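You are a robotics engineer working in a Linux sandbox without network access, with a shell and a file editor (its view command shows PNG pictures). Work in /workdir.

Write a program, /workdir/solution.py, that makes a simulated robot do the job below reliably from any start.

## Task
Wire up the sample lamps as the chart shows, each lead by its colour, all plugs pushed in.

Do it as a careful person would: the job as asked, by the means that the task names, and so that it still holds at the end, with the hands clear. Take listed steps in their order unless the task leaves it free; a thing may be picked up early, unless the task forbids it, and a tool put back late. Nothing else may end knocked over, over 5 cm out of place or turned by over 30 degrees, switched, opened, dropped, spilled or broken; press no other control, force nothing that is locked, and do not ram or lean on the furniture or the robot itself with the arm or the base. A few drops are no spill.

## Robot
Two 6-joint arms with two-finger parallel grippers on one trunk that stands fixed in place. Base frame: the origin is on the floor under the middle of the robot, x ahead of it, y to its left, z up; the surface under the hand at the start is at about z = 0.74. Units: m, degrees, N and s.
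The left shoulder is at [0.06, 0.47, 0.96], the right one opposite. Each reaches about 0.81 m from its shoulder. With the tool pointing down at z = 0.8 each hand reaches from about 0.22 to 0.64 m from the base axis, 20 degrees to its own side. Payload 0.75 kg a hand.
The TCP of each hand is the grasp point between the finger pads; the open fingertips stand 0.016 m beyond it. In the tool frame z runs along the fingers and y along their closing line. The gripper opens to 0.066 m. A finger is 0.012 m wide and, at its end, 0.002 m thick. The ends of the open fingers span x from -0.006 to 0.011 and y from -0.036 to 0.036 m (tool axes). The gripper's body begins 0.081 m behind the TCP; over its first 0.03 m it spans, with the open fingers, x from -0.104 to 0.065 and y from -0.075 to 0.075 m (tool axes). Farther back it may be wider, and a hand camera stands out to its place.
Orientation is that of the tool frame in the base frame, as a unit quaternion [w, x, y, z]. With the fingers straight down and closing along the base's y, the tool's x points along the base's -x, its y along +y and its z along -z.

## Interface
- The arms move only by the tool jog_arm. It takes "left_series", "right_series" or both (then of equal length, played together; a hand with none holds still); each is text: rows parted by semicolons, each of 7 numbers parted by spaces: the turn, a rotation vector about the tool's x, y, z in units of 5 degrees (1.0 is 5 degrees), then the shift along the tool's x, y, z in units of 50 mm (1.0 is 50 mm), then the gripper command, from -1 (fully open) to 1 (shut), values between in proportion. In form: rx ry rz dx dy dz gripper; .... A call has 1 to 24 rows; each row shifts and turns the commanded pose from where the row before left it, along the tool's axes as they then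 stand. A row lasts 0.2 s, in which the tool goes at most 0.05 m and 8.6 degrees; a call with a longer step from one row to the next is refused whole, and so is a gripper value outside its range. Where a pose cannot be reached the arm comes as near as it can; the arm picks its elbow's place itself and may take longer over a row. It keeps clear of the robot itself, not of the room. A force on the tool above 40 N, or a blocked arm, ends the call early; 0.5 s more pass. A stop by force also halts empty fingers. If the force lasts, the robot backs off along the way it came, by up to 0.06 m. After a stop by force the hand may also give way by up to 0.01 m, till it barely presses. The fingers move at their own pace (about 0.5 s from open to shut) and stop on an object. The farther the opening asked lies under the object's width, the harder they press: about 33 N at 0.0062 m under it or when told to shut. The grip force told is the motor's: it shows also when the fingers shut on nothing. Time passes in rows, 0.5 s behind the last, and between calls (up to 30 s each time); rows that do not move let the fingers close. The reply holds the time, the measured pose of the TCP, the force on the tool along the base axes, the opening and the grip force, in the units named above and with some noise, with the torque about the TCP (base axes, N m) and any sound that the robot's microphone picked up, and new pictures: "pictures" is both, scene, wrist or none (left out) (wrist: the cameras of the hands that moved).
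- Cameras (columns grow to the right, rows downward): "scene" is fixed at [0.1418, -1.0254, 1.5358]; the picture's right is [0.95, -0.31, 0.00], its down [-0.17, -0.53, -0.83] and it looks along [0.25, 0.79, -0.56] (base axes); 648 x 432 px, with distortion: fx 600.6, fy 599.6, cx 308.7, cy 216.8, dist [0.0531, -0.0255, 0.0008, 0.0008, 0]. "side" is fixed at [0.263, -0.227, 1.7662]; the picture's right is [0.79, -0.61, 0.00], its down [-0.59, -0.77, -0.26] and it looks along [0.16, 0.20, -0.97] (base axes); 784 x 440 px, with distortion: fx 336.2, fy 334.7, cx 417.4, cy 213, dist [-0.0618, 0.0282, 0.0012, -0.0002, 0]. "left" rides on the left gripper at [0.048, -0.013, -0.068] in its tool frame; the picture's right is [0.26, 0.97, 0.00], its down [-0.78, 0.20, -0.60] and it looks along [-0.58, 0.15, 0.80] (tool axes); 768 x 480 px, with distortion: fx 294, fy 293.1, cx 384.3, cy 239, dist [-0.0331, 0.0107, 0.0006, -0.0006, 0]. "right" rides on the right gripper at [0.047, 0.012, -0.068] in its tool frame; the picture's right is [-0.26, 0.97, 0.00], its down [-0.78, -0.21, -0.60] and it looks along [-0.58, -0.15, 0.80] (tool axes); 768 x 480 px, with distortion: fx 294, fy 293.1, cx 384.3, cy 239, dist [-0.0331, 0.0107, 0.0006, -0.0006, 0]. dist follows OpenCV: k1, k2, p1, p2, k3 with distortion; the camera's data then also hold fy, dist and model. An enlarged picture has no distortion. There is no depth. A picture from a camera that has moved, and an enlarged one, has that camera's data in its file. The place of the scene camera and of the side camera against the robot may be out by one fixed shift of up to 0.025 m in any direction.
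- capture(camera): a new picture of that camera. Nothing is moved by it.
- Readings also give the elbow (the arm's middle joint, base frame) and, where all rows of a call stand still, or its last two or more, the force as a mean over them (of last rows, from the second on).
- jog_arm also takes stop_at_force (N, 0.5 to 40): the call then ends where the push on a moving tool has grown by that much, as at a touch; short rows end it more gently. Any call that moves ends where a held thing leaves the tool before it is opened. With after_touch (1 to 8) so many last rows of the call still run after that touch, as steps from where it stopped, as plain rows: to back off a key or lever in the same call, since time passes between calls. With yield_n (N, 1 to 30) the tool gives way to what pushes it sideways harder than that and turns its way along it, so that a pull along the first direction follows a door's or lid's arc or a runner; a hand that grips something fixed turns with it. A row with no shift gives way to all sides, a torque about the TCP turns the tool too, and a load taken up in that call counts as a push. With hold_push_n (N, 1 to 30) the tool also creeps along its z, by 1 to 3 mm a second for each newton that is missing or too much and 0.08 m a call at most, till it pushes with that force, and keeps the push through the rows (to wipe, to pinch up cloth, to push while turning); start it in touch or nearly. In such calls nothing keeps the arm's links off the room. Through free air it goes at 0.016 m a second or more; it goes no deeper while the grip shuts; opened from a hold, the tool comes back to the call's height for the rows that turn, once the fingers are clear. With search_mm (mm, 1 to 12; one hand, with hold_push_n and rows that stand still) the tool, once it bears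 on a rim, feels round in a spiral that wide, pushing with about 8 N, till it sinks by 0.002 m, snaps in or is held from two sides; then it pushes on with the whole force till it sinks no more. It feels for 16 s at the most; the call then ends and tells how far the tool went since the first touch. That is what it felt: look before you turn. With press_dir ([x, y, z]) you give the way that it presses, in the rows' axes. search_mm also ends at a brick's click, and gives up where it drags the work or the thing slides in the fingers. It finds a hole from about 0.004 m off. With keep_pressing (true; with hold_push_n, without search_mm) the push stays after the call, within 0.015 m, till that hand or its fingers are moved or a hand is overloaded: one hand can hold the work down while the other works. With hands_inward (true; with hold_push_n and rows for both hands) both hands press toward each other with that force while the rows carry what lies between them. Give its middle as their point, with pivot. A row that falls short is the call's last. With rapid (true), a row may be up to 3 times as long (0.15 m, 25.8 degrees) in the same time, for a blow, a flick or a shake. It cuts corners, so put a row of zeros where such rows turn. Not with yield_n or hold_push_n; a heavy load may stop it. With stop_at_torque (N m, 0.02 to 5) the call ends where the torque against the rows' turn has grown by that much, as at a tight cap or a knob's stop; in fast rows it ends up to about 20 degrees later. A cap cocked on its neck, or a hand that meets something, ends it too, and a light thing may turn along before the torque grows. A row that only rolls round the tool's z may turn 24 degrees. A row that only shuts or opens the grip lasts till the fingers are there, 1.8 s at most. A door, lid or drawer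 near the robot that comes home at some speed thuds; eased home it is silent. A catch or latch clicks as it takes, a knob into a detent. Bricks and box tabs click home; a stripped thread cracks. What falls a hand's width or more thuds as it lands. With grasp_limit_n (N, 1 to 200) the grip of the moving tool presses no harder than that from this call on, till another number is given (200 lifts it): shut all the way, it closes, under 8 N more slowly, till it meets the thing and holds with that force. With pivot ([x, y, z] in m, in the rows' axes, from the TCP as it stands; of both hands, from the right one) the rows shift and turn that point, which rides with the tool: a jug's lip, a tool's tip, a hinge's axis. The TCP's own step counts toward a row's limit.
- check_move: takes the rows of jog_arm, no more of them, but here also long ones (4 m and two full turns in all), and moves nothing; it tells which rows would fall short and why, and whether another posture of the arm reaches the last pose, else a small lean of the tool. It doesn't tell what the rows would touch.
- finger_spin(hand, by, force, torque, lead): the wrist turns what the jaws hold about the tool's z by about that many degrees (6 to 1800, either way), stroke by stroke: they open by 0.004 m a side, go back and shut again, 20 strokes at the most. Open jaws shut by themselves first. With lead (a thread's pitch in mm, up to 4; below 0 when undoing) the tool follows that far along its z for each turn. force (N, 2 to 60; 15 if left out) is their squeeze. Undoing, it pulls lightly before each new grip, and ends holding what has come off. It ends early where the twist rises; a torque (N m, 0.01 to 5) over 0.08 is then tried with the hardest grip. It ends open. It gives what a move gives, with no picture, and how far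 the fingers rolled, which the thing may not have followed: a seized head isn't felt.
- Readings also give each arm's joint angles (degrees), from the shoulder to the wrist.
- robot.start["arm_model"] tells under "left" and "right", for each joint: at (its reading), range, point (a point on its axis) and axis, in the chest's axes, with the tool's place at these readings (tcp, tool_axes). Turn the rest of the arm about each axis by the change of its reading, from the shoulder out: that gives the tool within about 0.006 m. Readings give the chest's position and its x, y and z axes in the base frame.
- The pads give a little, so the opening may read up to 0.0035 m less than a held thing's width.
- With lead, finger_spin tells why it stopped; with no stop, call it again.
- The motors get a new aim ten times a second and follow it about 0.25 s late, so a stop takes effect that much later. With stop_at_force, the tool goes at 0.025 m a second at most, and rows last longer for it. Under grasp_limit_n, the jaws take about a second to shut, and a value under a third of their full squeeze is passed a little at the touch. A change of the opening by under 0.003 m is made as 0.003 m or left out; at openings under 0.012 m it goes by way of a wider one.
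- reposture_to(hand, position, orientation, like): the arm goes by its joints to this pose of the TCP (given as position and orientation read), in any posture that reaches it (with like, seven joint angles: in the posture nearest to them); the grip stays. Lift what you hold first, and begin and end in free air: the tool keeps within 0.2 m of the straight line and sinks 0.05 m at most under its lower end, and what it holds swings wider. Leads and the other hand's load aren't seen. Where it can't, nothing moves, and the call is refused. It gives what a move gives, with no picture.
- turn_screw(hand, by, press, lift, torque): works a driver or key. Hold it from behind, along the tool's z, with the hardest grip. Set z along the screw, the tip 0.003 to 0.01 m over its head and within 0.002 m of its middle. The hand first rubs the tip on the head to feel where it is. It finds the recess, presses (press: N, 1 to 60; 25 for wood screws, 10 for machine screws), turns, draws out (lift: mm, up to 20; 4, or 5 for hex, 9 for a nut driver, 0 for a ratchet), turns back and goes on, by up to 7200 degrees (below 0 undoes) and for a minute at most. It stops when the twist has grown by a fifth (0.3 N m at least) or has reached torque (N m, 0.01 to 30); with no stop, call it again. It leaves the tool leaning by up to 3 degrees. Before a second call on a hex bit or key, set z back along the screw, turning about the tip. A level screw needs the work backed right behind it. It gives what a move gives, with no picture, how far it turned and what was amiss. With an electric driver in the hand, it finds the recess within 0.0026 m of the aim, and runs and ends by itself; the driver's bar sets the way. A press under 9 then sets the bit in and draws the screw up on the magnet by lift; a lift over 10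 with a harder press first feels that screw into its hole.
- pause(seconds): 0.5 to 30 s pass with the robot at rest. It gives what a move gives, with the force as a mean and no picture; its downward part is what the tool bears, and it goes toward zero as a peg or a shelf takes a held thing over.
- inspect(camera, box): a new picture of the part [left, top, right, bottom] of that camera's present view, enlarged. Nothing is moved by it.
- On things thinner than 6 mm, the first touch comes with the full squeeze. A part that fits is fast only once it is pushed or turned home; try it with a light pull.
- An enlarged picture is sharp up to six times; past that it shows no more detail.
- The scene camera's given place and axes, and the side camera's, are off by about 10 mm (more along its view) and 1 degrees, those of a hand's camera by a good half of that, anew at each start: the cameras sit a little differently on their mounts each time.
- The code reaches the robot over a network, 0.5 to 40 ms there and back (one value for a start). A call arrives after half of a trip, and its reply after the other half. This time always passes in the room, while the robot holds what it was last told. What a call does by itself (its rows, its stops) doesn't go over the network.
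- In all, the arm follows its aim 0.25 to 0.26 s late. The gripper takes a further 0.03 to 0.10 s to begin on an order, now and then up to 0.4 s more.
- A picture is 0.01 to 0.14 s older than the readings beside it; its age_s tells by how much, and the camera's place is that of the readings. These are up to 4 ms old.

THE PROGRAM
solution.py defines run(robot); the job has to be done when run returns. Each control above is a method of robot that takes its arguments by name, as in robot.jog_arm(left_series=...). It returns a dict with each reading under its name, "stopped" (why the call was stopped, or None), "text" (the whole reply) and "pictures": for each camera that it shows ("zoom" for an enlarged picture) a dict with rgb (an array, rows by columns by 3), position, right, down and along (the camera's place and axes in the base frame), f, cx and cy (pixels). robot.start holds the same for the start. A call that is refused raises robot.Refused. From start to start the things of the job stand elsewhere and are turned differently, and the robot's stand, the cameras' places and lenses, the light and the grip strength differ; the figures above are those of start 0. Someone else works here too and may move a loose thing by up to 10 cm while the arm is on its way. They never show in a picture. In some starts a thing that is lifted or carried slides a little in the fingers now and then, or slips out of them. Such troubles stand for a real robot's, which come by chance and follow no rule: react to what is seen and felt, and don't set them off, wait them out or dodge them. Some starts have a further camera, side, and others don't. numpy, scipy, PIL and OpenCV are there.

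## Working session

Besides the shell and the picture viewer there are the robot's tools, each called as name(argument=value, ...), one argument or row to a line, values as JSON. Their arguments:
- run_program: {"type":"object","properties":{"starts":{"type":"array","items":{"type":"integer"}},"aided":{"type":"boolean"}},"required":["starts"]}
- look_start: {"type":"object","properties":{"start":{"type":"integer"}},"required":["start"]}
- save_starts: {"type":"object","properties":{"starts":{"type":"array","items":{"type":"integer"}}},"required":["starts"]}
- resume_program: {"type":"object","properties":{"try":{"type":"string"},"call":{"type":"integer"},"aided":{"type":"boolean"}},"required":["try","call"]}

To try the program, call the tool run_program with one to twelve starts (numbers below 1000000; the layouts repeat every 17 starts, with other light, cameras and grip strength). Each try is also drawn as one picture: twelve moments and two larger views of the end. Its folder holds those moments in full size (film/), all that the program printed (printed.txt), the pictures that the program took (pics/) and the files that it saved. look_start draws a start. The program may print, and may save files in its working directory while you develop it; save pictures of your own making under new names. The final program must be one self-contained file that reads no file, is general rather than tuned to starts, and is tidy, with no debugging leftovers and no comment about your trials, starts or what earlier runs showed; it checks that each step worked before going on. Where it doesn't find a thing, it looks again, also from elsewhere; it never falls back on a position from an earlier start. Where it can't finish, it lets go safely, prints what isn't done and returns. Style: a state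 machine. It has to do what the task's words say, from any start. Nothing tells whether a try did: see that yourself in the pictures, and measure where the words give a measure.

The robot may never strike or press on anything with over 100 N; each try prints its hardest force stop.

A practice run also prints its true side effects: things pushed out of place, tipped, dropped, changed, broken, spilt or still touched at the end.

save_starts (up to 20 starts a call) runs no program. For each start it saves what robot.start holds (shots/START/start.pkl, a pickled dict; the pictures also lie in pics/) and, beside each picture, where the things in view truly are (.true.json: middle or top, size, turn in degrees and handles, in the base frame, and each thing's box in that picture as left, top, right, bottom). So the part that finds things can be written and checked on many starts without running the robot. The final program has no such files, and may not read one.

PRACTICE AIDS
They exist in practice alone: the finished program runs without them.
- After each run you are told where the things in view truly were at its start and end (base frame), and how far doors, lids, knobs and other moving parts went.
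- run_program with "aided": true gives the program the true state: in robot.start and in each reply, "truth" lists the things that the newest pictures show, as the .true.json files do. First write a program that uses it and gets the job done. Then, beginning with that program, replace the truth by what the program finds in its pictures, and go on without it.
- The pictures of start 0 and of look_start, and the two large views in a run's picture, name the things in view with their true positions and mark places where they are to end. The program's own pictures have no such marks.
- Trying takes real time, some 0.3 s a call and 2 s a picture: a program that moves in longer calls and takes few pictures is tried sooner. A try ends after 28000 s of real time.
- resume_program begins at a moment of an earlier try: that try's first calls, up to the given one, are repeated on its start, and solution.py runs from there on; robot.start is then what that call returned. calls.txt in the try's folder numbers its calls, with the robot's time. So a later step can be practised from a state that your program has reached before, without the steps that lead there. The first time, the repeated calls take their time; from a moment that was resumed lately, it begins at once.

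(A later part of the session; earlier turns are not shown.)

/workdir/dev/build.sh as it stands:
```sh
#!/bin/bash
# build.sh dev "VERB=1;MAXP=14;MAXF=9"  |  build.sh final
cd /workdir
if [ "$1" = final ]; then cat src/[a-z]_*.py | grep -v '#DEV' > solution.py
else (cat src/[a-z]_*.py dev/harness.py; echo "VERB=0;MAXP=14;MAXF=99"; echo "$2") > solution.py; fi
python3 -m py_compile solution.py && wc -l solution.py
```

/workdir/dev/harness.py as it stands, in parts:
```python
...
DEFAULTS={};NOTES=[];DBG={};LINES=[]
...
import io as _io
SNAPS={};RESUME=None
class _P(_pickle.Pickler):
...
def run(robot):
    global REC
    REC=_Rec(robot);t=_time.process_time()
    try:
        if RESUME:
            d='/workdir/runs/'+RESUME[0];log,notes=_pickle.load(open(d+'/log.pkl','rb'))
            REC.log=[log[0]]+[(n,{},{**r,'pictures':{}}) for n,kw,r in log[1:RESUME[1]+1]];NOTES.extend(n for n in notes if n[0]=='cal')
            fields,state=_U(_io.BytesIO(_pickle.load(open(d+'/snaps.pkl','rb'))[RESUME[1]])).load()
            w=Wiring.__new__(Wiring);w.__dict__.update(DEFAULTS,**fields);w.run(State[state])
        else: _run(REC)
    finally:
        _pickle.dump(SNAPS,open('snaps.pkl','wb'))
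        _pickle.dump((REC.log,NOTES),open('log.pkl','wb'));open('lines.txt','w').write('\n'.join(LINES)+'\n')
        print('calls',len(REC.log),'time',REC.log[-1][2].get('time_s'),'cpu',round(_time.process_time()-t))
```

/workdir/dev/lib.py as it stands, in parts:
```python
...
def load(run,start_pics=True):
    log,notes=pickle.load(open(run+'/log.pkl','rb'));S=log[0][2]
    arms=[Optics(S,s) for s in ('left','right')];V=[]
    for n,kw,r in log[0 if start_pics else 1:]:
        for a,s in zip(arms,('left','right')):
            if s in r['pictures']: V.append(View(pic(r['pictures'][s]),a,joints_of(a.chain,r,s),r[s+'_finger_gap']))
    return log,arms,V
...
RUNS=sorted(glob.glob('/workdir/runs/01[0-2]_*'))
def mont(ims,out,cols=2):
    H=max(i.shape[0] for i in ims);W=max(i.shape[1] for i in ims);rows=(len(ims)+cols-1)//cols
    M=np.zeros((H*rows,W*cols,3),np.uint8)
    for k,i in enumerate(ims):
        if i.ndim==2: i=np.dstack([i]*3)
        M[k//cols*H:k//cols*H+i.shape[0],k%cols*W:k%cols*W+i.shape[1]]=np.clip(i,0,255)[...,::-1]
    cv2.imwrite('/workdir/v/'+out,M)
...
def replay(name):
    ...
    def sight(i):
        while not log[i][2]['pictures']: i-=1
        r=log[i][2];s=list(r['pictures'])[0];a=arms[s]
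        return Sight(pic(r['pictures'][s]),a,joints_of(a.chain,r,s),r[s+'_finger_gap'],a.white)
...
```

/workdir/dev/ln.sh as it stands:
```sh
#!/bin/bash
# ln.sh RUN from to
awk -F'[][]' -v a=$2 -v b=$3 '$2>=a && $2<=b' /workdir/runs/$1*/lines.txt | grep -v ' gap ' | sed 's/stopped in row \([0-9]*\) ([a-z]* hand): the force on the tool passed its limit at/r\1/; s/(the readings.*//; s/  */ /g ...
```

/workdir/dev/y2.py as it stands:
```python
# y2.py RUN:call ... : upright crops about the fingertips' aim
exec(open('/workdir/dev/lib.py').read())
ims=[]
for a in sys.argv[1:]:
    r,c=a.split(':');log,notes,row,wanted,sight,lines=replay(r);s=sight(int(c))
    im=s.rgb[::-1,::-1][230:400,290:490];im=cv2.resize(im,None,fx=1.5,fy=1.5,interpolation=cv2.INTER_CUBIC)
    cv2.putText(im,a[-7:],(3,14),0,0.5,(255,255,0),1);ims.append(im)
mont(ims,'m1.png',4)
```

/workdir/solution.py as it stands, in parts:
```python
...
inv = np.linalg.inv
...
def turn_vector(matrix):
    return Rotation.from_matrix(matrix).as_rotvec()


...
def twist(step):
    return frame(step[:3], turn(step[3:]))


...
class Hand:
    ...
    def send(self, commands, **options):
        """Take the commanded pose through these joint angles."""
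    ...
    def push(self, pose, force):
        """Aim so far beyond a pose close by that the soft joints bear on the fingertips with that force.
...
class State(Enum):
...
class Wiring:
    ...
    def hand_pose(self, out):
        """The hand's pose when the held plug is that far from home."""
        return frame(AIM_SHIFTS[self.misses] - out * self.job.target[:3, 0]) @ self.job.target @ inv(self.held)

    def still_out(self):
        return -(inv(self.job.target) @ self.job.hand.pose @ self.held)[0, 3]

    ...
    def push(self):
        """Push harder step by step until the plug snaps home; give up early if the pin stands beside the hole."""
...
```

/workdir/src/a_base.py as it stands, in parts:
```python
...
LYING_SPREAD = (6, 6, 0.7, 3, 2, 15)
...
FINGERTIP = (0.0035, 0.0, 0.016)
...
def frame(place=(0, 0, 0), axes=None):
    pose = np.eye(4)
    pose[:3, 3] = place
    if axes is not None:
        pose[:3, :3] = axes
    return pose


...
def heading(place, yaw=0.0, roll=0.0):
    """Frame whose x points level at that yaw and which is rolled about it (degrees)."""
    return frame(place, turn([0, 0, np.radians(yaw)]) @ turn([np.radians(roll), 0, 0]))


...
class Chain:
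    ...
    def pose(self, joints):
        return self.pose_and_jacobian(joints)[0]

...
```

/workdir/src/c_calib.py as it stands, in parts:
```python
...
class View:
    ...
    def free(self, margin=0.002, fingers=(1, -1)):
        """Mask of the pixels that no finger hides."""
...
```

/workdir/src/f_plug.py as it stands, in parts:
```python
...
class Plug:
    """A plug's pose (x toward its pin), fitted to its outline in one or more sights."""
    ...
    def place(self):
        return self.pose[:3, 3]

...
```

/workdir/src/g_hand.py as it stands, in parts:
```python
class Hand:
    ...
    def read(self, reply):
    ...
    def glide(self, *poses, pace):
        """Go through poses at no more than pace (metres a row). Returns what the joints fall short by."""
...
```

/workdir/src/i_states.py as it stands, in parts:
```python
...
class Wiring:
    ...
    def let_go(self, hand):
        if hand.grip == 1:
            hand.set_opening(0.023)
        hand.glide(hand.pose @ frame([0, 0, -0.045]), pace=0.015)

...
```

View /workdir/v/m1.png

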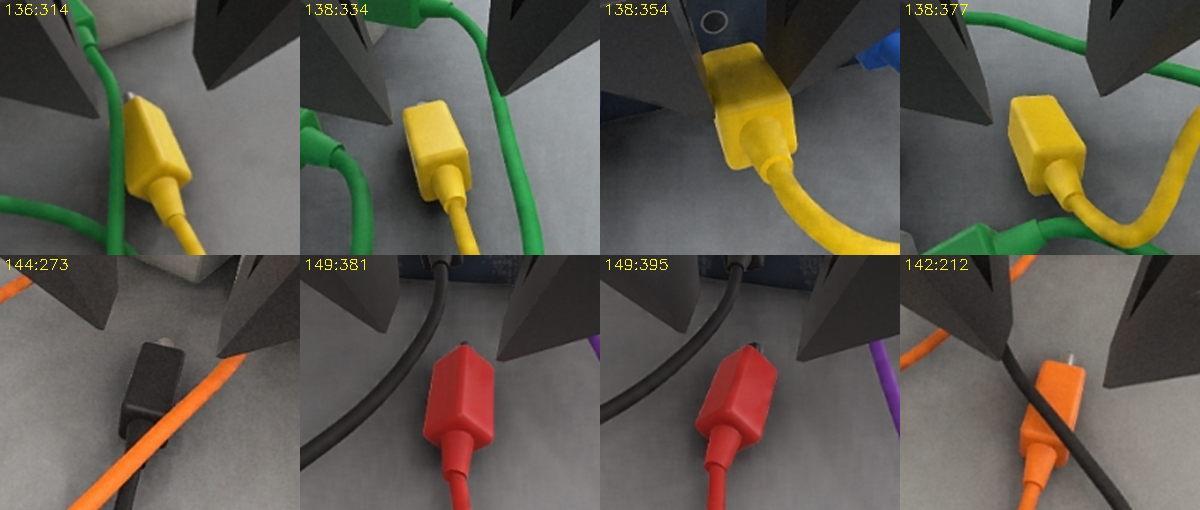

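```bash
cd /workdir && grep -h ' grip ' runs/01[6-9]*/lines.txt | awk '{print $3}' | sort | uniq -c | paste -sd' '; bash dev/ln.sh 019_start149 366 390; python3 - <<'EOF'
import pickle
S=pickle.load(open('/workdir/runs/019_start149/snaps.pkl','rb'));print([k for k in S if 360<k<400])
S=pickle.load(open('/workdir/runs/019_start136/snaps.pkl','rb'));print([k for k in S if 300<k<330])
EOF
sed -n 380,384p runs/019_start149/calls.txt | cut -c1-150
```

```text
      1 0.0043      20 0.0127      42 0.0128      48 0.0129      32 0.013       2 0.0131       2 0.0132       1 0.0138
[366] held [0.2 0.1 -0.5] [-0.2 0.2 0.2] 0.93 0.93
[369] push enter [-6.5 -0.3 -1. ] [-0.1 0.2 -0.1] [-12.4 -13.1 3.3] False
[370] push 6 L [-4.4 -0.1 -1.1] [0.8 0.2 0. ] [-1.7 7.2 -5.4] False
[371] push 14 L [-1. -0.5 -0.6] [1.3 0. 0.6] [-4.4 11.6 -9.4] False
[372] push 19 L [0.2 -0.3 -0. ] [1.7 -0.8 0.3] [-11.6 7. -9.5] True
[378] look 1/1 left red [496.7 54.1 747.5] -16 -> 3 0.4
[381] hover 27.9 [483. 51.4 763.6] 0.58
[381] TROUBLE APPROACH NotSeen('the plug within reach')
[385] look 1/1 left red [493.9 49.1 747.7] -8 -> 3 0.6
[388] TROUBLE APPROACH NotSeen('the plug where it lay')
[363, 365, 368, 369, 373, 375, 378, 381, 382, 385, 388, 389, 392, 395, 396, 399]
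[302, 303, 306, 308, 311, 314, 315, 318, 321, 322, 325, 328, 329]
380 709.5 s jog_arm
381 710.3 s jog_arm
382 712.7 s jog_arm
383 715.8 s jog_arm
384 716.5 s jog_arm
```

```bash
cd /workdir && cat > dev/y3.py <<'EOF'
# hover fits with roll seeds: y3.py RUNS...
exec(open('/workdir/dev/lib.py').read())
import re,io
def seeds(flat,table):
    for roll in (0,22,45,-22):
        h=0.0015+0.0055*(abs(np.cos(np.radians(roll)))+abs(np.sin(np.radians(roll))))
        yield roll,heading([*flat.place[:2],table+h],flat.yaw,roll)
for a in sys.argv[1:]:
    r,c,col=a.split(':');log,notes,row,wanted,sight,lines=replay(r);s=sight(int(c))
    tip=s.tcp@frame(FINGERTIP)@frame([0,0,0.045])
    yaw=np.degrees(np.arctan2(-tip[1,0],-tip[0,0]))
    flat=Plug(col,[s],heading([*tip[:2,3],row.table+0.007],yaw),LYING_SPREAD,reach=0.006);out=[f'flat {flat.fit:.2f}']
    for roll,g in seeds(flat,row.table):
        p=Plug(col,[s],g,(6,6,1.5,10,6,15));rr=np.degrees(np.arctan2(p.pose[2,1],p.pose[2,2]))
        out.append(f'{roll}: {p.fit:.2f} r{rr:.0f} p{np.degrees(np.arcsin(p.pose[2,0])):.0f} z{(p.place[2]-row.table)*1000:.1f} y{p.place[1]*1000:.0f}')
    print(a[9:],' | '.join(out))
EOF
python3 dev/y3.py 019_start136:314:yellow 019_start138:334:yellow 019_start138:377:yellow 019_start144:273:black 019_start149:381:red 019_start149:395:red 019_start142:212:orange; grep -n "def table\|def before" -A4 src/d_row.py
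```

```text
136:314:yellow flat 0.34 | 0: 0.41 r11 p-2 z6.6 y-329 | 22: 0.40 r13 p-2 z7.6 y-328 | 45: 0.93 r51 p5 z9.5 y-327 | -22: 0.93 r-38 p5 z9.2 y-327
138:334:yellow flat 0.88 | 0: 1.00 r3 p-8 z7.2 y-380 | 22: 1.00 r3 p-10 z8.2 y-379 | 45: 0.68 r72 p-5 z7.1 y-380 | -22: 0.67 r-15 p-5 z8.0 y-379
138:377:yellow flat 0.30 | 0: 0.59 r-35 p-13 z7.6 y-378 | 22: 0.92 r38 p-22 z9.4 y-378 | 45: 0.88 r40 p-22 z9.8 y-377 | -22: 0.89 r-48 p-23 z10.0 y-377
144:273:black flat 0.88 | 0: 0.89 r-0 p-2 z6.1 y281 | 22: 0.87 r4 p-4 z7.5 y280 | 45: 0.55 r50 p4 z7.6 y278 | -22: 0.88 r-1 p-4 z7.6 y280
149:381:red flat 0.31 | 0: 1.00 r37 p0 z8.3 y49 | 22: 1.00 r38 p-1 z8.9 y49 | 45: 1.00 r40 p-1 z9.1 y49 | -22: 1.00 r-49 p-0 z8.6 y49
149:395:red flat 0.33 | 0: 0.84 r-38 p3 z7.1 y49 | 22: 1.00 r39 p-1 z9.0 y49 | 45: 1.00 r40 p-1 z9.0 y49 | -22: 1.00 r-48 p0 z8.4 y49
142:212:orange flat 0.98 | 0: 0.98 r-1 p-1 z6.9 y306 | 22: 0.82 r10 p-2 z8.2 y307 | 45: 0.82 r11 p-2 z8.2 y307 | -22: 0.97 r-1 p-3 z7.7 y306
137:    def table(self):
138-        return self.face[2, 3] - SOCKET_HEIGHT
139-
140:    def before(self, points):
141-        """How far points are in front of the row."""
142-        return (self.face[:3, 3] - points) @ self.face[:3, 2]
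143-
144-    def refine(self, views):
```

```bash
cd /workdir && bash dev/ln.sh 019_start149 222 252; bash dev/ln.sh 019_start149 336 350; bash dev/ln.sh 019_start138 276 290; sed -i 's/\[230:400,290:490\]/[200:370,290:490]/' dev/y2.py; python3 dev/y2.py 019_start149:230 019_start149:243 019_start149:257 019_start149:270 019_start149:340 019_start138:281 019_start151:322 019_start149:366
```

```text
[222] hover 0.7 [430.1 -306.6 747.1] 1.0
[225] grip 0.013 [0.5 -0.9 -0.5] [16.9 15. 17.9 12.9 18. ]
[229] held [0.7 0.1 0.1] [0. 1. 0.5] 0.87 0.87
[232] push enter [-6. -0.5 -0.9] [-0.1 0.2 -0.1] [-11.8 -3.1 2.9] False
[233] push 6 [-3.7 -0.2 -0.9] [-0. 0.5 -0. ] [-21. -2.8 1.3] False
[234] push 14 [-1.7 -0.2 -1.4] [-0. 0.2 0. ] [-31.5 -3.9 -1. ] False
[235] push 19 L [-0.6 0.1 -0.5] [-0.7 -0.3 -0.5] [-24. -0.1 -2.2] False
[236] push 24 L [-0.3 0. -0.3] [-1.1 -0.4 -0.3] [-32.2 -1.9 -5.1] False
[237] push 28 L [0.2 0.1 -0.1] [-1.4 -0.6 0. ] [-39.9 -4.2 -5.2] False
[237] NO SNAP 12 28 -0.2
[239] withdrawn 11.9
[242] held [-0.3 -0.1 -0.7] [-0.1 0.8 1.1] 0.71 0.71
[244] push enter [-5.3 -0.6 0.1] [0.3 0.2 0.1] [-13. -3.4 4.2] False
[245] push 6 [-2.7 -0.5 -0.1] [0.2 0.2 0.1] [-20. -3.8 2.9] False
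[246] push 14 [-0.8 -0.4 -0.3] [-0. 0.1 0.3] [-28.6 -3.6 1.4] False
[247] push 19 L [-0.3 -0.3 -0.3] [-0.1 -0. 0.4] [-26.1 -3.6 -8. ] False
[248] push 24 L [-0.1 -0.3 -0.2] [-0.3 -0.2 0.3] [-33. -5.9 -7.6] False
[249] push 28 L [0.8 -0.1 0.1] [-0.6 -0.3 0.6] [-33.8 -3.2 -6. ] False
[250] push 31 L [1.4 -0. 0.7] [-1.1 -0.7 0.7] [-36.4 -1.9 -8.2] False
[250] NO SNAP 12 31 -1.4
[252] withdrawn 8.7
[336] held [0.4 0.1 -0.1] [-0.1 0.6 0.3] 0.93 0.93
[340] push enter [-6.8 -0.4 -0.8] [0. 0.2 -0.4] [-13.2 -10.6 6.4] False
[341] push 6 [-5.1 -0.4 -0.8] [-0.2 0.2 -0.2] [-18.6 -11.4 4.8] False
[342] push 14 L [-3.9 -0.4 -1. ] [0.4 0.5 0.3] [-14.7 0.8 -4.4] False
[343] push 19 L [-1.6 -0.2 0.3] [1.1 0.1 -0.2] [-14.9 3.3 -7.6] False
[344] push 24 L [-0.9 -0.2 0.4] [0.7 0.1 0.5] [-20.1 2.9 -7.2] False
[345] push 28 L [-0.7 -0.2 0.5] [0.7 0. 0.4] [-22.4 1.8 -9.4] False
[346] push 31 L [-0.5 -0.2 0.8] [0.5 -0. 0.4] [-24.2 -0.2 -6.2] False
[347] push 34 L [-0.5 -0.1 0.7] [0.3 0. 0.5] [-27.7 -1.4 -10.5] False
[348] push 34 L [-0.5 -0.2 0.8] [0.3 0.1 0.6] [-26.3 2.2 -10.8] False
[348] NO SNAP 6 34 0.5
[350] withdrawn 1.1
[278] held [0.9 -0.4 0.5] [0.1 1.6 0.5] 0.93 0.93
[282] push enter [-6.3 0.3 -0.2] [0.1 -0. 0. ] [-11.1 -1. 3.7] False
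[283] push 6 [-3.6 0.5 0. ] [0.1 -0. 0. ] [-20.2 -2.1 5.4] False
[284] push 14 [-2.2 0.4 -0.1] [0.5 0.1 -0.1] [-28. -2.4 3.7] False
[285] push 19 L [-0.1 0.3 0.6] [1. -0.4 0.3] [-22. -1.2 -6.5] False
[286] push 24 L [0.2 0.3 0.9] [0.7 -0.5 0.3] [-28.3 -4. -8.3] False
[287] push 28 L [0.5 0.2 1. ] [0.5 -0.6 0.2] [-35.7 -4.3 -8.9] False
[287] NO SNAP 13 28 -0.5
[289] withdrawn -0.0
```

View /workdir/v/m1.png

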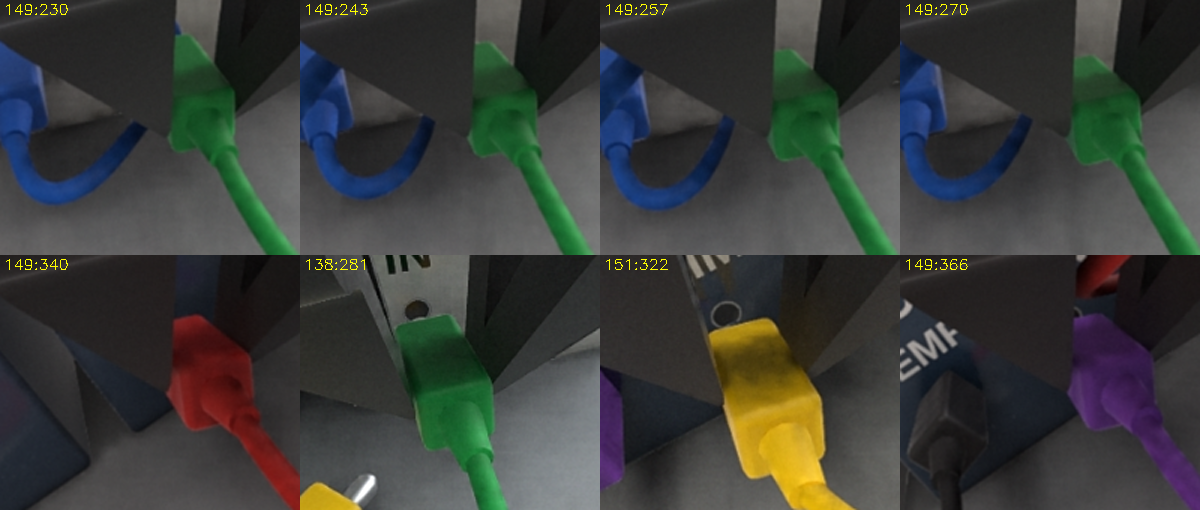

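```bash
cd /workdir && for r in 138 149 151 142; do grep -h inspect runs/019_start$r/lines.txt | head -1; done; python3 - <<'EOF'
import re,glob
for d in sorted(glob.glob('/workdir/runs/01[69]_*')):
    L=open(d+'/lines.txt').read().split('\n');out=[];sock=None;last=None
    for l in L:
        m=re.search(r'look .*-> (\d+)',l)
        if m: sock=m.group(1)
        m=re.search(r'push (\d+) (L?) *\[ *(\S+) +(\S+) +(\S+) *\] \[.*?\] \[ *(\S+) +(\S+) +(\S+) *\] (\w+)',l)
        if m and m.group(9)=='True': out.append(f"{sock}:{m.group(1)}{m.group(2)}({last}>{m.group(3)})")
        if m: last=m.group(3)
    print(d[-3:],' '.join(out))
EOF
```

```text
[448] inspect 0.7/0.9 -0.2/1.0 0.0/1.0 0.0/1.0 0.0/0.9 0.6/1.0 -0.8/1.0 0.4/1.0 0.0/0.0 0.1/1.0 0.5/1.0 0.8/1.0 -0.2/0.9 -1.1/1.0
[442] inspect 0.1/1.0 -0.3/1.0 -0.3/1.0 0.0/0.0 -0.1/0.8 -0.6/1.0 -1.9/1.0 -0.2/1.0 0.1/1.0 -1.0/1.0 0.2/1.0 -0.5/1.0 0.4/0.0 0.2/0.8
[373] inspect 0.3/1.0 0.1/1.0 -0.1/1.0 0.6/1.0 0.7/0.8 0.0/1.0 -2.0/0.9 -0.3/1.0 -1.6/1.0 0.2/1.0 0.2/1.0 -0.2/0.9 0.7/1.0 0.3/1.0
[368] inspect -0.6/0.9 -0.6/1.0 -0.1/1.0 -0.3/1.0 -0.5/0.7 -0.3/1.0 -0.6/1.0 -0.1/1.0 -1.5/1.0 -0.6/1.0 -0.3/1.0 0.4/0.9 0.4/1.0 0.1/1.0
119 2:15(-5.6>-1.7) 1:20(-2.1>-0.9) 9:20(-3.9>0.1) 3:15(-6.2>-2.1) 12:20(-2.7>0.1) 4:20(-2.1>0.5) 0:20(-1.>0.4) 6:15(-5.2>-0.5) 5:15(-6.4>-0.9) 13:20(-0.6>1.7) 11:15(-4.8>-0.) 10:15(-4.6>-0.8) 8:15(-6.3>-1.)
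125 6:15(-5.8>-0.7) 1:15(-5.2>-0.) 12:20(-3.4>0.6) 3:20(-0.5>1.2) 10:20(-3.3>0.6) 13:20(-2.4>1.1) 7:20(-0.6>1.) 2:15(-5.5>-0.1) 5:20(-2.2>0.3) 8:15(-3.8>1.3) 11:15(-4.3>1.2) 9:20(-2.8>1.1)
127 6:20(-3.>0.6) 13:20(-0.7>0.8) 10:20(-2.3>-0.) 2:20(-2.6>0.3) 1:15(-5.4>-1.4) 11:20(-3.6>0.8) 12:25(-1.9>1.4) 5:15(-4.1>0.9) 9:15(-4.3>0.2) 8:15(-4.4>-0.1) 0:20(-2.5>0.5) 3:15(-4.8>0.2) 7:20(-3.>0.4)
132 9:20(-3.>0.3) 11:20(-2.8>0.1) 7:20(-0.4>1.3) 2:15(-4.>-0.) 1:15(-5.>-0.7) 0:15(-4.8>0.6) 6:15(-5.6>-0.2)
136 9:14L(-4.7>-0.1) 2:19L(-2.>0.1) 1:14(-4.4>0.2) 0:19L(-3.6>0.2) 4:14(-5.4>-0.2) 3:19L(-1.8>0.5) 7:14L(-4.7>-0.3) 12:19L(-2.5>0.2) 6:19L(-4.>0.2) 5:14L(-4.7>-0.) 13:14(-4.>0.4) 11:19L(-1.6>1.) 10:14L(-5.7>0.1)
138 9:19L(-0.3>1.3) 2:19L(-2.>0.2) 1:19L(-3.6>0.4) 0:14(-5.>-0.1) 4:14L(-5.>0.5) 3:14(-4.>0.1) 6:14L(-4.5>0.1) 5:14L(-4.3>0.9) 7:14L(-4.5>0.9) 12:19L(-2.3>1.7) 10:19L(-2.4>1.3) 11:19L(-1.3>1.8)
142 6:14L(-5.6>-0.9) 1:14(-5.1>-0.1) 4:14(-4.3>-0.2) 3:14(-3.5>-0.3) 12:14(-3.6>0.4) 10:14(-5.8>-0.5) 13:14(-4.4>-0.1) 0:14(-5.3>-1.2) 2:19L(-4.1>0.2) 7:14L(-5.6>-1.2) 5:14L(-3.7>-0.1) 8:24L(-1.8>0.3) 11:14(-6.9>-2.3) 9:14L(-5.4>-0.7)
144 11:14(-4.7>0.2) 7:24L(-1.9>1.1) 6:19L(-4.1>0.1) 10:14(-4.2>0.1) 4:14(-4.6>-0.6) 3:19L(-3.8>0.3) 5:19L(-3.4>0.8) 8:24L(-2.1>-0.6) 1:19L(-1.2>0.3) 2:14(-5.1>0.4) 12:14(-4.8>-0.2) 0:14(-3.8>0.2) 9:14L(-4.8>0.3)
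149 9:19L(-0.4>0.3) 11:19L(-1.6>0.6) 7:24L(-1.3>-0.1) 2:19L(-4.4>0.2) 1:14(-4.8>-0.1) 0:19L(-1.8>0.8) 4:24L(-1.4>-0.) 13:28L(0.5>1.2) 10:19L(-2.1>0.3) 8:14L(-5.4>-0.4) 5:19L(-1.>0.2)
151 2:14(-4.3>0.4) 1:19L(-3.3>1.5) 4:14(-4.7>0.4) 0:14(-4.>0.6) 3:19L(-3.>1.1) 5:19L(-3.5>1.3) 7:14L(-5.>0.2) 6:19L(-2.>0.4) 12:14(-4.2>0.6) 10:19L(-1.9>0.2) 13:19L(-1.2>1.) 9:28L(-0.5>0.5) 11:19L(-1.5>0.9)
```

```bash
cd /workdir && python3 - <<'EOF'
s=open('dev/harness.py').read()
s=s.replace("SNAPS={};RESUME=None","SNAPS={};RESUME=None;EXPERIMENT=None")
s=s.replace("w.__dict__.update(DEFAULTS,**fields);w.run(State[state])","w.__dict__.update(DEFAULTS,**fields)\n            EXPERIMENT(w) if EXPERIMENT else w.run(State[state])")
open('dev/harness.py','w').write(s)
EOF
cat > dev/x1.py <<'EOF'
def EXPERIMENT(w):
    hand,axis=w.job.hand,w.job.target[:3,0]
    def rep(tag):
        r=hand.send([hand.command],pictures='wrist');g=inv(w.job.target)@hand.pose@w.held
        print(tag,'' if DBG.get('free') else 'L',g[:3,3]*1000,np.degrees(turn_vector(g[:3,:3])),hand.force,hand.snapped)
    rep('start')
    for f in (6,14,19,24):
        hand.push(w.hand_pose(max(w.still_out()-0.004,0.001)),f*axis);rep(f)
    for name,d in (('yaw+',[0,0,0,0,0,3]),('yaw-',[0,0,0,0,0,-3]),('y+',[0,1.5,0,0,0,0]),('y-',[0,-1.5,0,0,0,0]),('z-',[0,0,-2,0,0,0]),('z+',[0,0,2,0,0,0]),('p+',[0,0,0,0,3,0]),('p-',[0,0,0,0,-3,0])):
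        if hand.snapped: break
        d=np.array(d,float);T=w.job.target@twist(np.r_[d[:3]/1000,np.radians(d[3:])])
        hand.push(T@frame([-0.001,0,0])@inv(w.held),24*axis);rep(name)
    hand.push(hand.pose,0*axis);rep('relax')
EOF
bash dev/build.sh dev "RESUME=('019_start149',340);exec(open('/workdir/dev/x1.py').read())" >/dev/null; python3 -c "
import pickle
for r,a,b in (('149',330,345),('138',275,286),('151',315,330)): print(r,[k for k in pickle.load(open(f'/workdir/runs/019_start{r}/snaps.pkl','rb')) if a<k<b])"
cat > dev/exp.sh <<'EOF'
#!/bin/bash
# exp.sh RUN CALL file [extra]
cd /workdir; bash dev/build.sh dev "RESUME=('$1',$2);$4" >/dev/null; cat dev/$3 >> solution.py
EOF
bash dev/exp.sh 019_start149 340 x1.py
```

```text
149 [333, 335, 339, 340]
138 [277, 281, 282]
151 [317, 319, 321, 322, 328, 329]
```

resume_program(
  try="019_start149",
  call=340,
)

```text
start 149: the program ran to its end; ended at 656 s after 13 calls; force stops 1, the hardest at 40 N; side effects: ag red lead b is still touched; picture: runs/020_start149/film.png
truly, at the start (base frame, m): red lead middle [0.404, -0.05, 0.743]; red plug middle [0.483, 0.028, 0.747], turned -58.0 degrees; red plug middle [0.507, -0.016, 0.747], turned -62.0 degrees; orange lead middle [0.361, 0.23, 0.742]; orange plug middle [0.457, 0.284, 0.747], turned -74.0 degrees; orange plug middle [0.471, 0.234, 0.747], turned -74.0 degrees; blue lead middle [0.374, -0.221, 0.742]; blue plug middle [0.476, -0.179, 0.747], turned -82.0 degrees; blue plug middle [0.482, -0.231, 0.747], turned -81.0 degrees; green lead middle [0.301, -0.266, 0.744]; green plug middle [0.407, -0.301, 0.747], turned -118.0 degrees; green plug middle [0.391, -0.315, 0.747], turned -105.0 degrees; yellow lead middle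 [0.308, -0.354, 0.742]; yellow plug middle [0.41, -0.395, 0.747], turned -126.0 degrees; yellow plug middle [0.379, -0.438, 0.747], turned -126.0 degrees; purple lead middle [0.36, -0.137, 0.742]
truly, at the end (base frame, m): red lead middle [0.421, -0.058, 0.751]; red plug middle [0.483, 0.028, 0.747], turned -58.0 degrees; red plug middle [0.544, -0.053, 0.771], turned -87.0 degrees; orange lead middle [0.44, 0.194, 0.754]; orange plug middle [0.546, 0.225, 0.77], turned -90.0 degrees; orange plug middle [0.546, 0.16, 0.77], turned -90.0 degrees; blue lead middle [0.512, -0.257, 0.795]; blue plug middle [0.544, -0.172, 0.769], turned -89.0 degrees; blue plug middle [0.545, -0.313, 0.77], turned -92.0 degrees; green lead middle [0.501, -0.303, 0.783]; green plug middle [0.53, -0.349, 0.747], turned 157.0 degrees; green plug middle [0.545, -0.418, 0.77], turned -94.0 degrees; yellow lead middle [0.475, -0.168, 0.765]; yellow plug middle [0.545, -0.132, 0.771], turned -90.0 degrees; yellow plug middle [0.546, -0.244, 0.77], turned -90.0 degrees; purple lead middle [0.42, -0.133, 0.749]
start L [-6.7 -0.2 -0.7] [ 0.   0.2 -0.4] [-13.4 -11.4   6. ] False
6  [-4.8 -0.4 -0.8] [-0.3  0.1 -0.3] [-17.8 -11.6   6.3] False
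14 L [-3.5 -0.4 -1.1] [ 0.5  0.5 -0. ] [-11.3   3.9  -4.8] False
19 L [-1.1 -0.3  0.5] [ 0.7 -0.2  0.1] [-14.1   3.6  -4.7] False
24 L [-0.5 -0.1  0.5] [ 0.9 -0.1  0.3] [-15.3   7.8  -7.7] False
yaw+ L [-0.2 -1.   0.7] [-0.9  0.1  2.9] [-18.    4.9  -7.8] True
relax  [-0.5 -1.2  1.2] [-0.7 -0.1  2.6] [-1.8 -1.6 -0.2] True
calls 354 time 656.3 cpu 0
```

```bash
cd /workdir && bash dev/ln.sh 019_start151 318 330; bash dev/exp.sh 019_start138 282 x1.py
```

```text
[320] held [0.8 -0.2 0. ] [-0.6 0.2 -0.1] 0.98 0.98
[322] push enter [-7.4 1.1 -0.7] [-0.3 0.1 0.1] [-10.3 -10.9 4.4] False
[323] push 6 L [-5.9 0.6 -0.2] [-0.1 0.3 0.8] [-13.1 -7.9 -5.2] False
[324] push 14 L [-3.2 0.6 0.2] [0.4 0.2 0.8] [-14.9 1.2 -5.7] False
[325] push 19 L [-2.1 0.7 0.4] [0.4 0.1 0.8] [-22.7 -1.4 -5.7] False
[326] push 24 L [-1.4 0.5 0.7] [0.4 -0.4 0.9] [-26. -1.4 -5.9] False
[327] push 28 L [-1.2 0.5 0.7] [0.3 -0.4 1. ] [-27.3 -0.7 -6.2] False
[328] TROUBLE PUSH Stopped('r4 40 N 
[329] withdrawn 1.6
```

resume_program(
  try="019_start138",
  call=282,
)

```text
start 138: the program ran to its end; ended at 566 s after 27 calls; force stops 0; side effects: ag green lead b is still touched; picture: runs/021_start138/film.png
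truly, at the start (base frame, m): red lead middle [0.317, 0.015, 0.744]; red plug middle [0.427, 0.029, 0.747], turned -94.0 degrees; red plug middle [0.419, -0.023, 0.747], turned -101.0 degrees; orange lead middle [0.36, 0.271, 0.742]; orange plug middle [0.47, 0.276, 0.747], turned -101.0 degrees; orange plug middle [0.46, 0.225, 0.747], turned -101.0 degrees; blue lead middle [0.325, -0.146, 0.742]; blue plug middle [0.434, -0.176, 0.747], turned -116.0 degrees; blue plug middle [0.403, -0.218, 0.747], turned -116.0 degrees; green lead middle [0.318, -0.296, 0.742]; green plug middle [0.423, -0.263, 0.747], turned -86.0 degrees; green plug middle [0.426, -0.315, 0.747], turned -86.0 degrees; yellow lead middle [0.353, -0.372, 0.742]; yellow plug middle [0.463, -0.382, 0.747], turned -109.0 degrees; yellow plug middle [0.446, -0.431, 0.747], turned -109.0 degrees; purple lead middle [0.325, -0.099, 0.744]
truly, at the end (base frame, m): red lead middle [0.397, 0.035, 0.754]; red plug middle [0.496, 0.12, 0.77], turned -90.0 degrees; red plug middle [0.495, -0.052, 0.769], turned -90.0 degrees; orange lead middle [0.39, 0.194, 0.754]; orange plug middle [0.496, 0.225, 0.77], turned -90.0 degrees; orange plug middle [0.496, 0.16, 0.77], turned -90.0 degrees; blue lead middle [0.361, -0.159, 0.749]; blue plug middle [0.496, -0.172, 0.77], turned -90.0 degrees; blue plug middle [0.408, -0.224, 0.747], turned -97.0 degrees; green lead middle [0.407, -0.421, 0.756]; green plug middle [0.495, -0.354, 0.77], turned -89.0 degrees; green plug middle [0.494, -0.419, 0.772], turned -91.0 degrees; yellow lead middle [0.393, -0.291, 0.749]; yellow plug middle [0.462, -0.382, 0.747], turned -137.0 degrees; yellow plug middle [0.496, -0.244, 0.77], turned -90.0 degrees; purple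 lead middle [0.391, -0.037, 0.756]
start L [-6.1  0.2  0. ] [ 0.1 -0.   0.1] [-10.6  -0.9   4. ] False
6  [-3.5  0.4  0. ] [ 0.2  0.1 -0.2] [-18.   -0.5   4.7] False
14  [-2.   0.3  0.1] [0.  0.1 0. ] [-27.1  -2.    4.8] False
19 L [-0.6  0.6  0.6] [ 1.1 -0.2  0.2] [-20.8  -0.9  -6.3] False
24 L [0.1 0.5 0.8] [ 1.2 -0.4  0. ] [-25.7  -3.5  -8. ] False
yaw+ L [ 0.5 -0.3  0.7] [ 0.6 -0.4  2.8] [-27.7  -1.   -9. ] False
yaw- L [1.7 0.1 1.7] [ 0.4 -1.3 -2.2] [-26.6  -4.8  -6.2] False
y+ L [2.1 0.8 1.5] [ 1.4 -0.9 -0. ] [-25.5  -2.2  -6.9] False
y- L [2.2 0.7 1.6] [ 0.9 -1.1 -0.2] [-30.7  -1.9  -9.2] False
z- L [2.2 0.9 1.5] [ 2.2 -0.7  0.2] [-24.6   0.3  -8.6] False
z+ L [2.7 0.4 1.8] [ 0.3 -1.2 -0.4] [-26.5  -2.7  -5.4] False
p+ L [2.1 0.7 1.5] [ 2.3 -0.7  0.2] [-23.7   0.1  -8.1] False
p- L [4.  0.1 2.3] [-1.3 -2.  -0.6] [-28.5  -4.2  -3.1] False
relax  [3.8 0.6 2.1] [-1.1 -2.  -0.5] [-4.1 -1.9 -1.7] True
calls 310 time 565.7 cpu 1
```

```bash
cd /workdir && bash dev/exp.sh 019_start151 322 x1.py
```

```text
(no output)
```

resume_program(
  try="019_start151",
  call=322,
)

```text
start 151: the program ran to its end; ended at 614 s after 17 calls; force stops 1, the hardest at 40 N; side effects: ag yellow lead a is still touched; picture: runs/022_start151/film.png
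truly, at the start (base frame, m): red lead middle [0.274, 0.097, 0.742]; red plug middle [0.362, 0.163, 0.747], turned -67.0 degrees; red plug middle [0.383, 0.115, 0.747], turned -67.0 degrees; orange lead middle [0.361, 0.368, 0.742]; orange plug middle [0.467, 0.396, 0.747], turned -89.0 degrees; orange plug middle [0.468, 0.344, 0.747], turned -89.0 degrees; blue lead middle [0.285, -0.024, 0.742]; blue plug middle [0.394, -0.01, 0.747], turned -96.0 degrees; blue plug middle [0.388, -0.062, 0.747], turned -96.0 degrees; green lead middle [0.353, -0.127, 0.742]; green plug middle [0.461, -0.103, 0.747], turned -91.0 degrees; green plug middle [0.459, -0.156, 0.747], turned -92.0 degrees; yellow lead middle [0.33, -0.197, 0.744]; yellow plug middle [0.435, -0.229, 0.747], turned -121.0 degrees; yellow plug middle [0.409, -0.274, 0.747], turned -123.0 degrees; purple lead middle [0.357, 0.101, 0.744]
truly, at the end (base frame, m): red lead middle [0.444, 0.15, 0.769]; red plug middle [0.494, 0.099, 0.769], turned -92.0 degrees; red plug middle [0.496, 0.27, 0.77], turned -90.0 degrees; orange lead middle [0.39, 0.341, 0.753]; orange plug middle [0.496, 0.375, 0.77], turned -90.0 degrees; orange plug middle [0.496, 0.31, 0.77], turned -90.0 degrees; blue lead middle [0.356, -0.001, 0.751]; blue plug middle [0.495, -0.022, 0.771], turned -89.0 degrees; blue plug middle [0.388, -0.062, 0.747], turned -95.0 degrees; green lead middle [0.429, -0.177, 0.758]; green plug middle [0.495, -0.203, 0.77], turned -93.0 degrees; green plug middle [0.495, -0.268, 0.77], turned -93.0 degrees; yellow lead middle [0.423, -0.078, 0.77]; yellow plug middle [0.494, 0.017, 0.772], turned -73.0 degrees; yellow plug middle [0.496, -0.094, 0.77], turned -90.0 degrees; purple lead middle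 [0.425, 0.085, 0.763]
start L [-7.2  0.9 -0.7] [-0.3  0.1  0.1] [-10.2  -9.7   4. ] False
6 L [-5.2  0.6 -0.2] [0.  0.3 0.8] [-8.7  0.2 -4.6] False
14 L [-1.9  0.9  0.3] [ 0.6 -0.   1. ] [-11.7   5.4  -4.5] False
19 L [-1.6  0.5  0.1] [ 0.5 -0.2  0.6] [-21.1  -1.8  -7.4] False
24 L [-0.6  0.7  0.3] [ 0.5 -0.5  1. ] [-26.3  -4.4  -7.1] False
yaw+ L [-0.1  0.1  0.6] [-0.5 -0.7  3.1] [-21.5   3.   -4.4] False
yaw- L [0.4 0.7 0.8] [ 1.3 -1.  -1.1] [-25.   -3.1  -8.5] False
y+ L [0.8 0.5 0.6] [ 0.5 -0.8  1.2] [-27.3  -6.1  -4.7] True
relax  [0.7 0.7 0.6] [ 0.4 -1.   1.1] [1.6 3.2 1.1] True
calls 340 time 614.3 cpu 0
```

```bash
cd /workdir && cat > dev/x1.py <<'EOF'
def EXPERIMENT(w):
    hand,axis=w.job.hand,w.job.target[:3,0]
    def rep(tag):
        g=inv(w.job.target)@hand.pose@w.held
        print(tag,'' if DBG.get('free') else 'L',g[:3,3]*1000,np.degrees(turn_vector(g[:3,:3])),hand.force,hand.snapped)
    for f in (6,14,19,24):
        hand.push(w.hand_pose(max(w.still_out()-0.004,0.001)),f*axis)
    rep(f)
    for d in ([0,0,-2],[0,0,1.5]):
        S=frame(np.array(d)/1000)
        hand.push(hand.pose,0*axis)
        hand.glide(S@w.hand_pose(w.still_out()+0.0005),pace=0.001);rep(d)
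        for f in (14,19,24):
            hand.push(S@w.hand_pose(max(w.still_out()-0.004,0.001)),f*axis);rep(f)
            if hand.snapped: break
        if hand.snapped: break
    hand.push(hand.pose,0*axis);rep('relax');w.let_go(hand)
EOF
bash dev/exp.sh 019_start138 282 x1.py
```

```text
(no output)
```

resume_program(
  try="019_start138",
  call=282,
)

```text
start 138: the program ran to its end; ended at 570 s after 18 calls; force stops 0; side effects: none; picture: runs/023_start138/film.png
truly, at the start (base frame, m): red lead middle [0.317, 0.015, 0.744]; red plug middle [0.427, 0.029, 0.747], turned -94.0 degrees; red plug middle [0.419, -0.023, 0.747], turned -101.0 degrees; orange lead middle [0.36, 0.271, 0.742]; orange plug middle [0.47, 0.276, 0.747], turned -101.0 degrees; orange plug middle [0.46, 0.225, 0.747], turned -101.0 degrees; blue lead middle [0.325, -0.146, 0.742]; blue plug middle [0.434, -0.176, 0.747], turned -116.0 degrees; blue plug middle [0.403, -0.218, 0.747], turned -116.0 degrees; green lead middle [0.318, -0.296, 0.742]; green plug middle [0.423, -0.263, 0.747], turned -86.0 degrees; green plug middle [0.426, -0.315, 0.747], turned -86.0 degrees; yellow lead middle [0.353, -0.372, 0.742]; yellow plug middle [0.463, -0.382, 0.747], turned -109.0 degrees; yellow plug middle [0.446, -0.431, 0.747], turned -109.0 degrees; purple lead middle [0.325, -0.099, 0.744]
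truly, at the end (base frame, m): red lead middle [0.397, 0.035, 0.754]; red plug middle [0.496, 0.12, 0.77], turned -90.0 degrees; red plug middle [0.495, -0.052, 0.769], turned -90.0 degrees; orange lead middle [0.39, 0.194, 0.754]; orange plug middle [0.496, 0.225, 0.77], turned -90.0 degrees; orange plug middle [0.496, 0.16, 0.77], turned -90.0 degrees; blue lead middle [0.361, -0.159, 0.749]; blue plug middle [0.496, -0.172, 0.77], turned -90.0 degrees; blue plug middle [0.408, -0.224, 0.747], turned -97.0 degrees; green lead middle [0.407, -0.421, 0.756]; green plug middle [0.495, -0.354, 0.77], turned -89.0 degrees; green plug middle [0.494, -0.419, 0.771], turned -90.0 degrees; yellow lead middle [0.393, -0.291, 0.749]; yellow plug middle [0.462, -0.382, 0.747], turned -137.0 degrees; yellow plug middle [0.496, -0.244, 0.77], turned -90.0 degrees; purple lead middle [0.391, -0.037, 0.756]
24 L [0.1 0.5 0.9] [ 0.9 -0.4  0.2] [-25.   -2.6  -7.4] False
[0, 0, -2]  [0.2 0.6 0.4] [ 0.3 -0.2 -0.1] [-11.3  -3.3  10.3] False
14  [0.7 0.6 0.5] [ 0.4 -0.4 -0.1] [-25.8  -2.5   6. ] False
19 L [1.  0.2 0.7] [ 1.5 -0.2  0.4] [-17.9  -0.3  -5.6] False
24 L [1.2 0.3 0.8] [ 1.2 -0.4  0. ] [-27.3  -2.9  -7.7] False
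[0, 0, 1.5]  [0.5 0.6 1.2] [ 0.4 -0.  -0. ] [  1.2  -0.9 -13.5] False
14  [0.8 0.4 0.9] [ 0.3 -0.1 -0.1] [-17.3  -1.3  -2.6] False
19 L [1.3 0.4 1.1] [-1.  -0.5 -0.4] [-16.9  -2.   -7.1] False
24 L [1.5 0.4 1.4] [-1.4 -0.7 -0.1] [-27.7  -5.4  -9. ] True
relax  [1.4 0.5 1.2] [-1.2 -0.7 -0.1] [ 0.7 -0.4 -1.3] True
calls 301 time 569.8 cpu 0
```

```bash
cd /workdir && bash dev/exp.sh 019_start151 322 x1.py
```

```text
(no output)
```

resume_program(
  try="019_start151",
  call=322,
)

```text
start 151: the program ran to its end; ended at 622 s after 17 calls; force stops 0; side effects: none; picture: runs/024_start151/film.png
truly, at the start (base frame, m): red lead middle [0.274, 0.097, 0.742]; red plug middle [0.362, 0.163, 0.747], turned -67.0 degrees; red plug middle [0.383, 0.115, 0.747], turned -67.0 degrees; orange lead middle [0.361, 0.368, 0.742]; orange plug middle [0.467, 0.396, 0.747], turned -89.0 degrees; orange plug middle [0.468, 0.344, 0.747], turned -89.0 degrees; blue lead middle [0.285, -0.024, 0.742]; blue plug middle [0.394, -0.01, 0.747], turned -96.0 degrees; blue plug middle [0.388, -0.062, 0.747], turned -96.0 degrees; green lead middle [0.353, -0.127, 0.742]; green plug middle [0.461, -0.103, 0.747], turned -91.0 degrees; green plug middle [0.459, -0.156, 0.747], turned -92.0 degrees; yellow lead middle [0.33, -0.197, 0.744]; yellow plug middle [0.435, -0.229, 0.747], turned -121.0 degrees; yellow plug middle [0.409, -0.274, 0.747], turned -123.0 degrees; purple lead middle [0.357, 0.101, 0.744]
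truly, at the end (base frame, m): red lead middle [0.444, 0.15, 0.769]; red plug middle [0.494, 0.099, 0.769], turned -92.0 degrees; red plug middle [0.496, 0.27, 0.77], turned -90.0 degrees; orange lead middle [0.39, 0.341, 0.753]; orange plug middle [0.496, 0.375, 0.77], turned -90.0 degrees; orange plug middle [0.496, 0.31, 0.77], turned -90.0 degrees; blue lead middle [0.356, -0.001, 0.75]; blue plug middle [0.495, -0.022, 0.771], turned -89.0 degrees; blue plug middle [0.388, -0.062, 0.747], turned -95.0 degrees; green lead middle [0.429, -0.177, 0.758]; green plug middle [0.495, -0.203, 0.77], turned -93.0 degrees; green plug middle [0.495, -0.268, 0.77], turned -93.0 degrees; yellow lead middle [0.422, -0.078, 0.769]; yellow plug middle [0.493, 0.017, 0.771], turned -80.0 degrees; yellow plug middle [0.496, -0.094, 0.77], turned -90.0 degrees; purple lead middle [0.425, 0.085, 0.763]
24 L [-1.1  0.3  0.4] [ 0.4 -0.3  1. ] [-27.2  -3.3  -7.3] False
[0, 0, -2]  [-1.1  0.9  0.6] [-0.1 -0.1  0.3] [-10.  -10.4   7.1] False
14 L [-1.4  0.6  1. ] [-0.1  0.5  0.7] [-16.2  -2.2  -6.9] False
19 L [-1.2  0.5  0.9] [-0.2  0.6  0.9] [-22.5  -4.7  -8.9] False
24 L [-1.1  0.4  0.9] [-0.3  0.5  0.9] [-18.    7.3  -6.9] False
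[0, 0, 1.5]  [-1.5  0.7  1.1] [-0.4 -0.2  0.5] [10.4 13.4 -7.9] False
14 L [-1.3  0.7  0.9] [-0.2 -0.3  0.5] [-13.1   0.1  -6.2] False
19 L [-1.1  0.6  0.7] [-0.3 -0.6  0.4] [-17.    5.1  -5.3] False
24 L [-0.7  0.7  0.8] [-0.6 -1.   0.6] [-23.5   1.7  -5. ] False
relax  [-0.9  0.9  1. ] [-0.8 -1.1  0.6] [-4.1 -2.9 -0.6] False
calls 340 time 621.9 cpu 0
```

```bash
cd /workdir && bash dev/exp.sh 019_start149 340 x1.py
```

```text
(no output)
```

resume_program(
  try="019_start149",
  call=340,
)

```text
start 149: the program ran to its end; ended at 659 s after 10 calls; force stops 0; side effects: none; picture: runs/025_start149/film.png
truly, at the start (base frame, m): red lead middle [0.404, -0.05, 0.743]; red plug middle [0.483, 0.028, 0.747], turned -58.0 degrees; red plug middle [0.507, -0.016, 0.747], turned -62.0 degrees; orange lead middle [0.361, 0.23, 0.742]; orange plug middle [0.457, 0.284, 0.747], turned -74.0 degrees; orange plug middle [0.471, 0.234, 0.747], turned -74.0 degrees; blue lead middle [0.374, -0.221, 0.742]; blue plug middle [0.476, -0.179, 0.747], turned -82.0 degrees; blue plug middle [0.482, -0.231, 0.747], turned -81.0 degrees; green lead middle [0.301, -0.266, 0.744]; green plug middle [0.407, -0.301, 0.747], turned -118.0 degrees; green plug middle [0.391, -0.315, 0.747], turned -105.0 degrees; yellow lead middle [0.308, -0.354, 0.742]; yellow plug middle [0.41, -0.395, 0.747], turned -126.0 degrees; yellow plug middle [0.379, -0.438, 0.747], turned -126.0 degrees; purple lead middle [0.36, -0.137, 0.742]
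truly, at the end (base frame, m): red lead middle [0.422, -0.057, 0.751]; red plug middle [0.483, 0.028, 0.747], turned -58.0 degrees; red plug middle [0.545, -0.053, 0.771], turned -90.0 degrees; orange lead middle [0.44, 0.194, 0.754]; orange plug middle [0.546, 0.225, 0.77], turned -90.0 degrees; orange plug middle [0.546, 0.16, 0.77], turned -90.0 degrees; blue lead middle [0.512, -0.257, 0.795]; blue plug middle [0.544, -0.172, 0.769], turned -89.0 degrees; blue plug middle [0.545, -0.313, 0.77], turned -92.0 degrees; green lead middle [0.501, -0.303, 0.783]; green plug middle [0.53, -0.349, 0.747], turned 157.0 degrees; green plug middle [0.545, -0.418, 0.77], turned -94.0 degrees; yellow lead middle [0.475, -0.168, 0.765]; yellow plug middle [0.545, -0.132, 0.771], turned -90.0 degrees; yellow plug middle [0.546, -0.244, 0.77], turned -90.0 degrees; purple lead middle [0.42, -0.133, 0.749]
24 L [-0.1 -0.2  0.4] [ 1.3 -0.   0.3] [-18.4   3.7  -6.9] True
[0, 0, -2]  [-0.1 -0.3  1.3] [ 0.2 -0.  -0.2] [-10.2 -11.8   9.1] True
14 L [-0.1 -0.2  1. ] [0.1 0.7 0.1] [-8.1  4.7 -4.4] True
relax  [-0.2 -0.4  1.4] [0.3 0.4 0. ] [ 4.   4.5 -0.5] True
calls 351 time 659.0 cpu 0
```

```bash
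cd /workdir && cat > dev/y4.py <<'EOF'
exec(open('/workdir/dev/lib.py').read())
ims=[]
for r,col,first,src in (('021','green',283,'019_start138'),('022','yellow',323,'019_start151'),('020','red',341,'019_start149')):
    log,notes,row,wanted,sight,lines=replay(r);n0=[n for n in replay(src)[1] if n[0]=='held' and n[2]<first][-1]
    s0=replay(src)[4](n0[2]);held=inv(s0.tcp@frame(FINGERTIP))@n0[5];out=[];I=[i for i in range(first,len(log)) if log[i][2]['pictures']]
    for i in I:
        s=sight(i);tip=s.tcp@frame(FINGERTIP);s.clear=s.free(0.001,[np.sign(s.optics.mount[1,3])])
        p=Plug(col,[s],tip@held,(2,0.5,2,1,5,1),reach=0.002);d=inv(tip@held0 if out else p.pose)@p.pose
        held=inv(tip)@p.pose
        if not out: held0=held
        out.append(f'{d[0,3]*1000:.1f},{d[2,3]*1000:.1f},{np.degrees(turn_vector(d[:3,:3]))[1]:.1f}')
        if i in (I[0],I[4],I[-1]):
            im=s.rgb[::-1,::-1][215:345,330:470];ims.append(cv2.resize(im,None,fx=2.6,fy=2.6,interpolation=cv2.INTER_CUBIC))
    print(r,' | '.join(out))
mont(ims[:6],'m1.png',3)
EOF
python3 dev/y4.py
```

```text
021 0.0,0.0,0.0 | -0.2,0.1,0.7 | -0.3,0.2,0.7 | -0.7,0.4,1.7 | -0.9,0.4,2.2 | -0.9,0.3,2.6 | -1.5,0.1,5.4 | -1.5,-0.0,4.8 | -1.7,0.2,4.9 | -1.7,0.0,4.8 | -2.2,0.1,5.7 | -2.3,-0.0,5.3 | -3.5,-0.4,6.2 | -3.6,-0.4,6.6
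022 -0.0,0.0,-0.0 | -0.0,0.0,0.0 | -0.3,0.0,1.9 | -0.4,0.0,2.8 | -0.6,-0.0,3.6 | -0.7,-0.0,3.7 | -1.2,-0.0,6.0 | -1.2,-0.1,5.1 | -1.3,-0.0,5.6
020 0.0,0.0,-0.0 | 0.1,-0.0,-0.2 | 0.1,-0.0,-0.3 | -0.1,-0.4,3.1 | -0.2,-0.5,3.8 | -0.2,-0.5,3.9 | -0.2,-0.5,3.9
```

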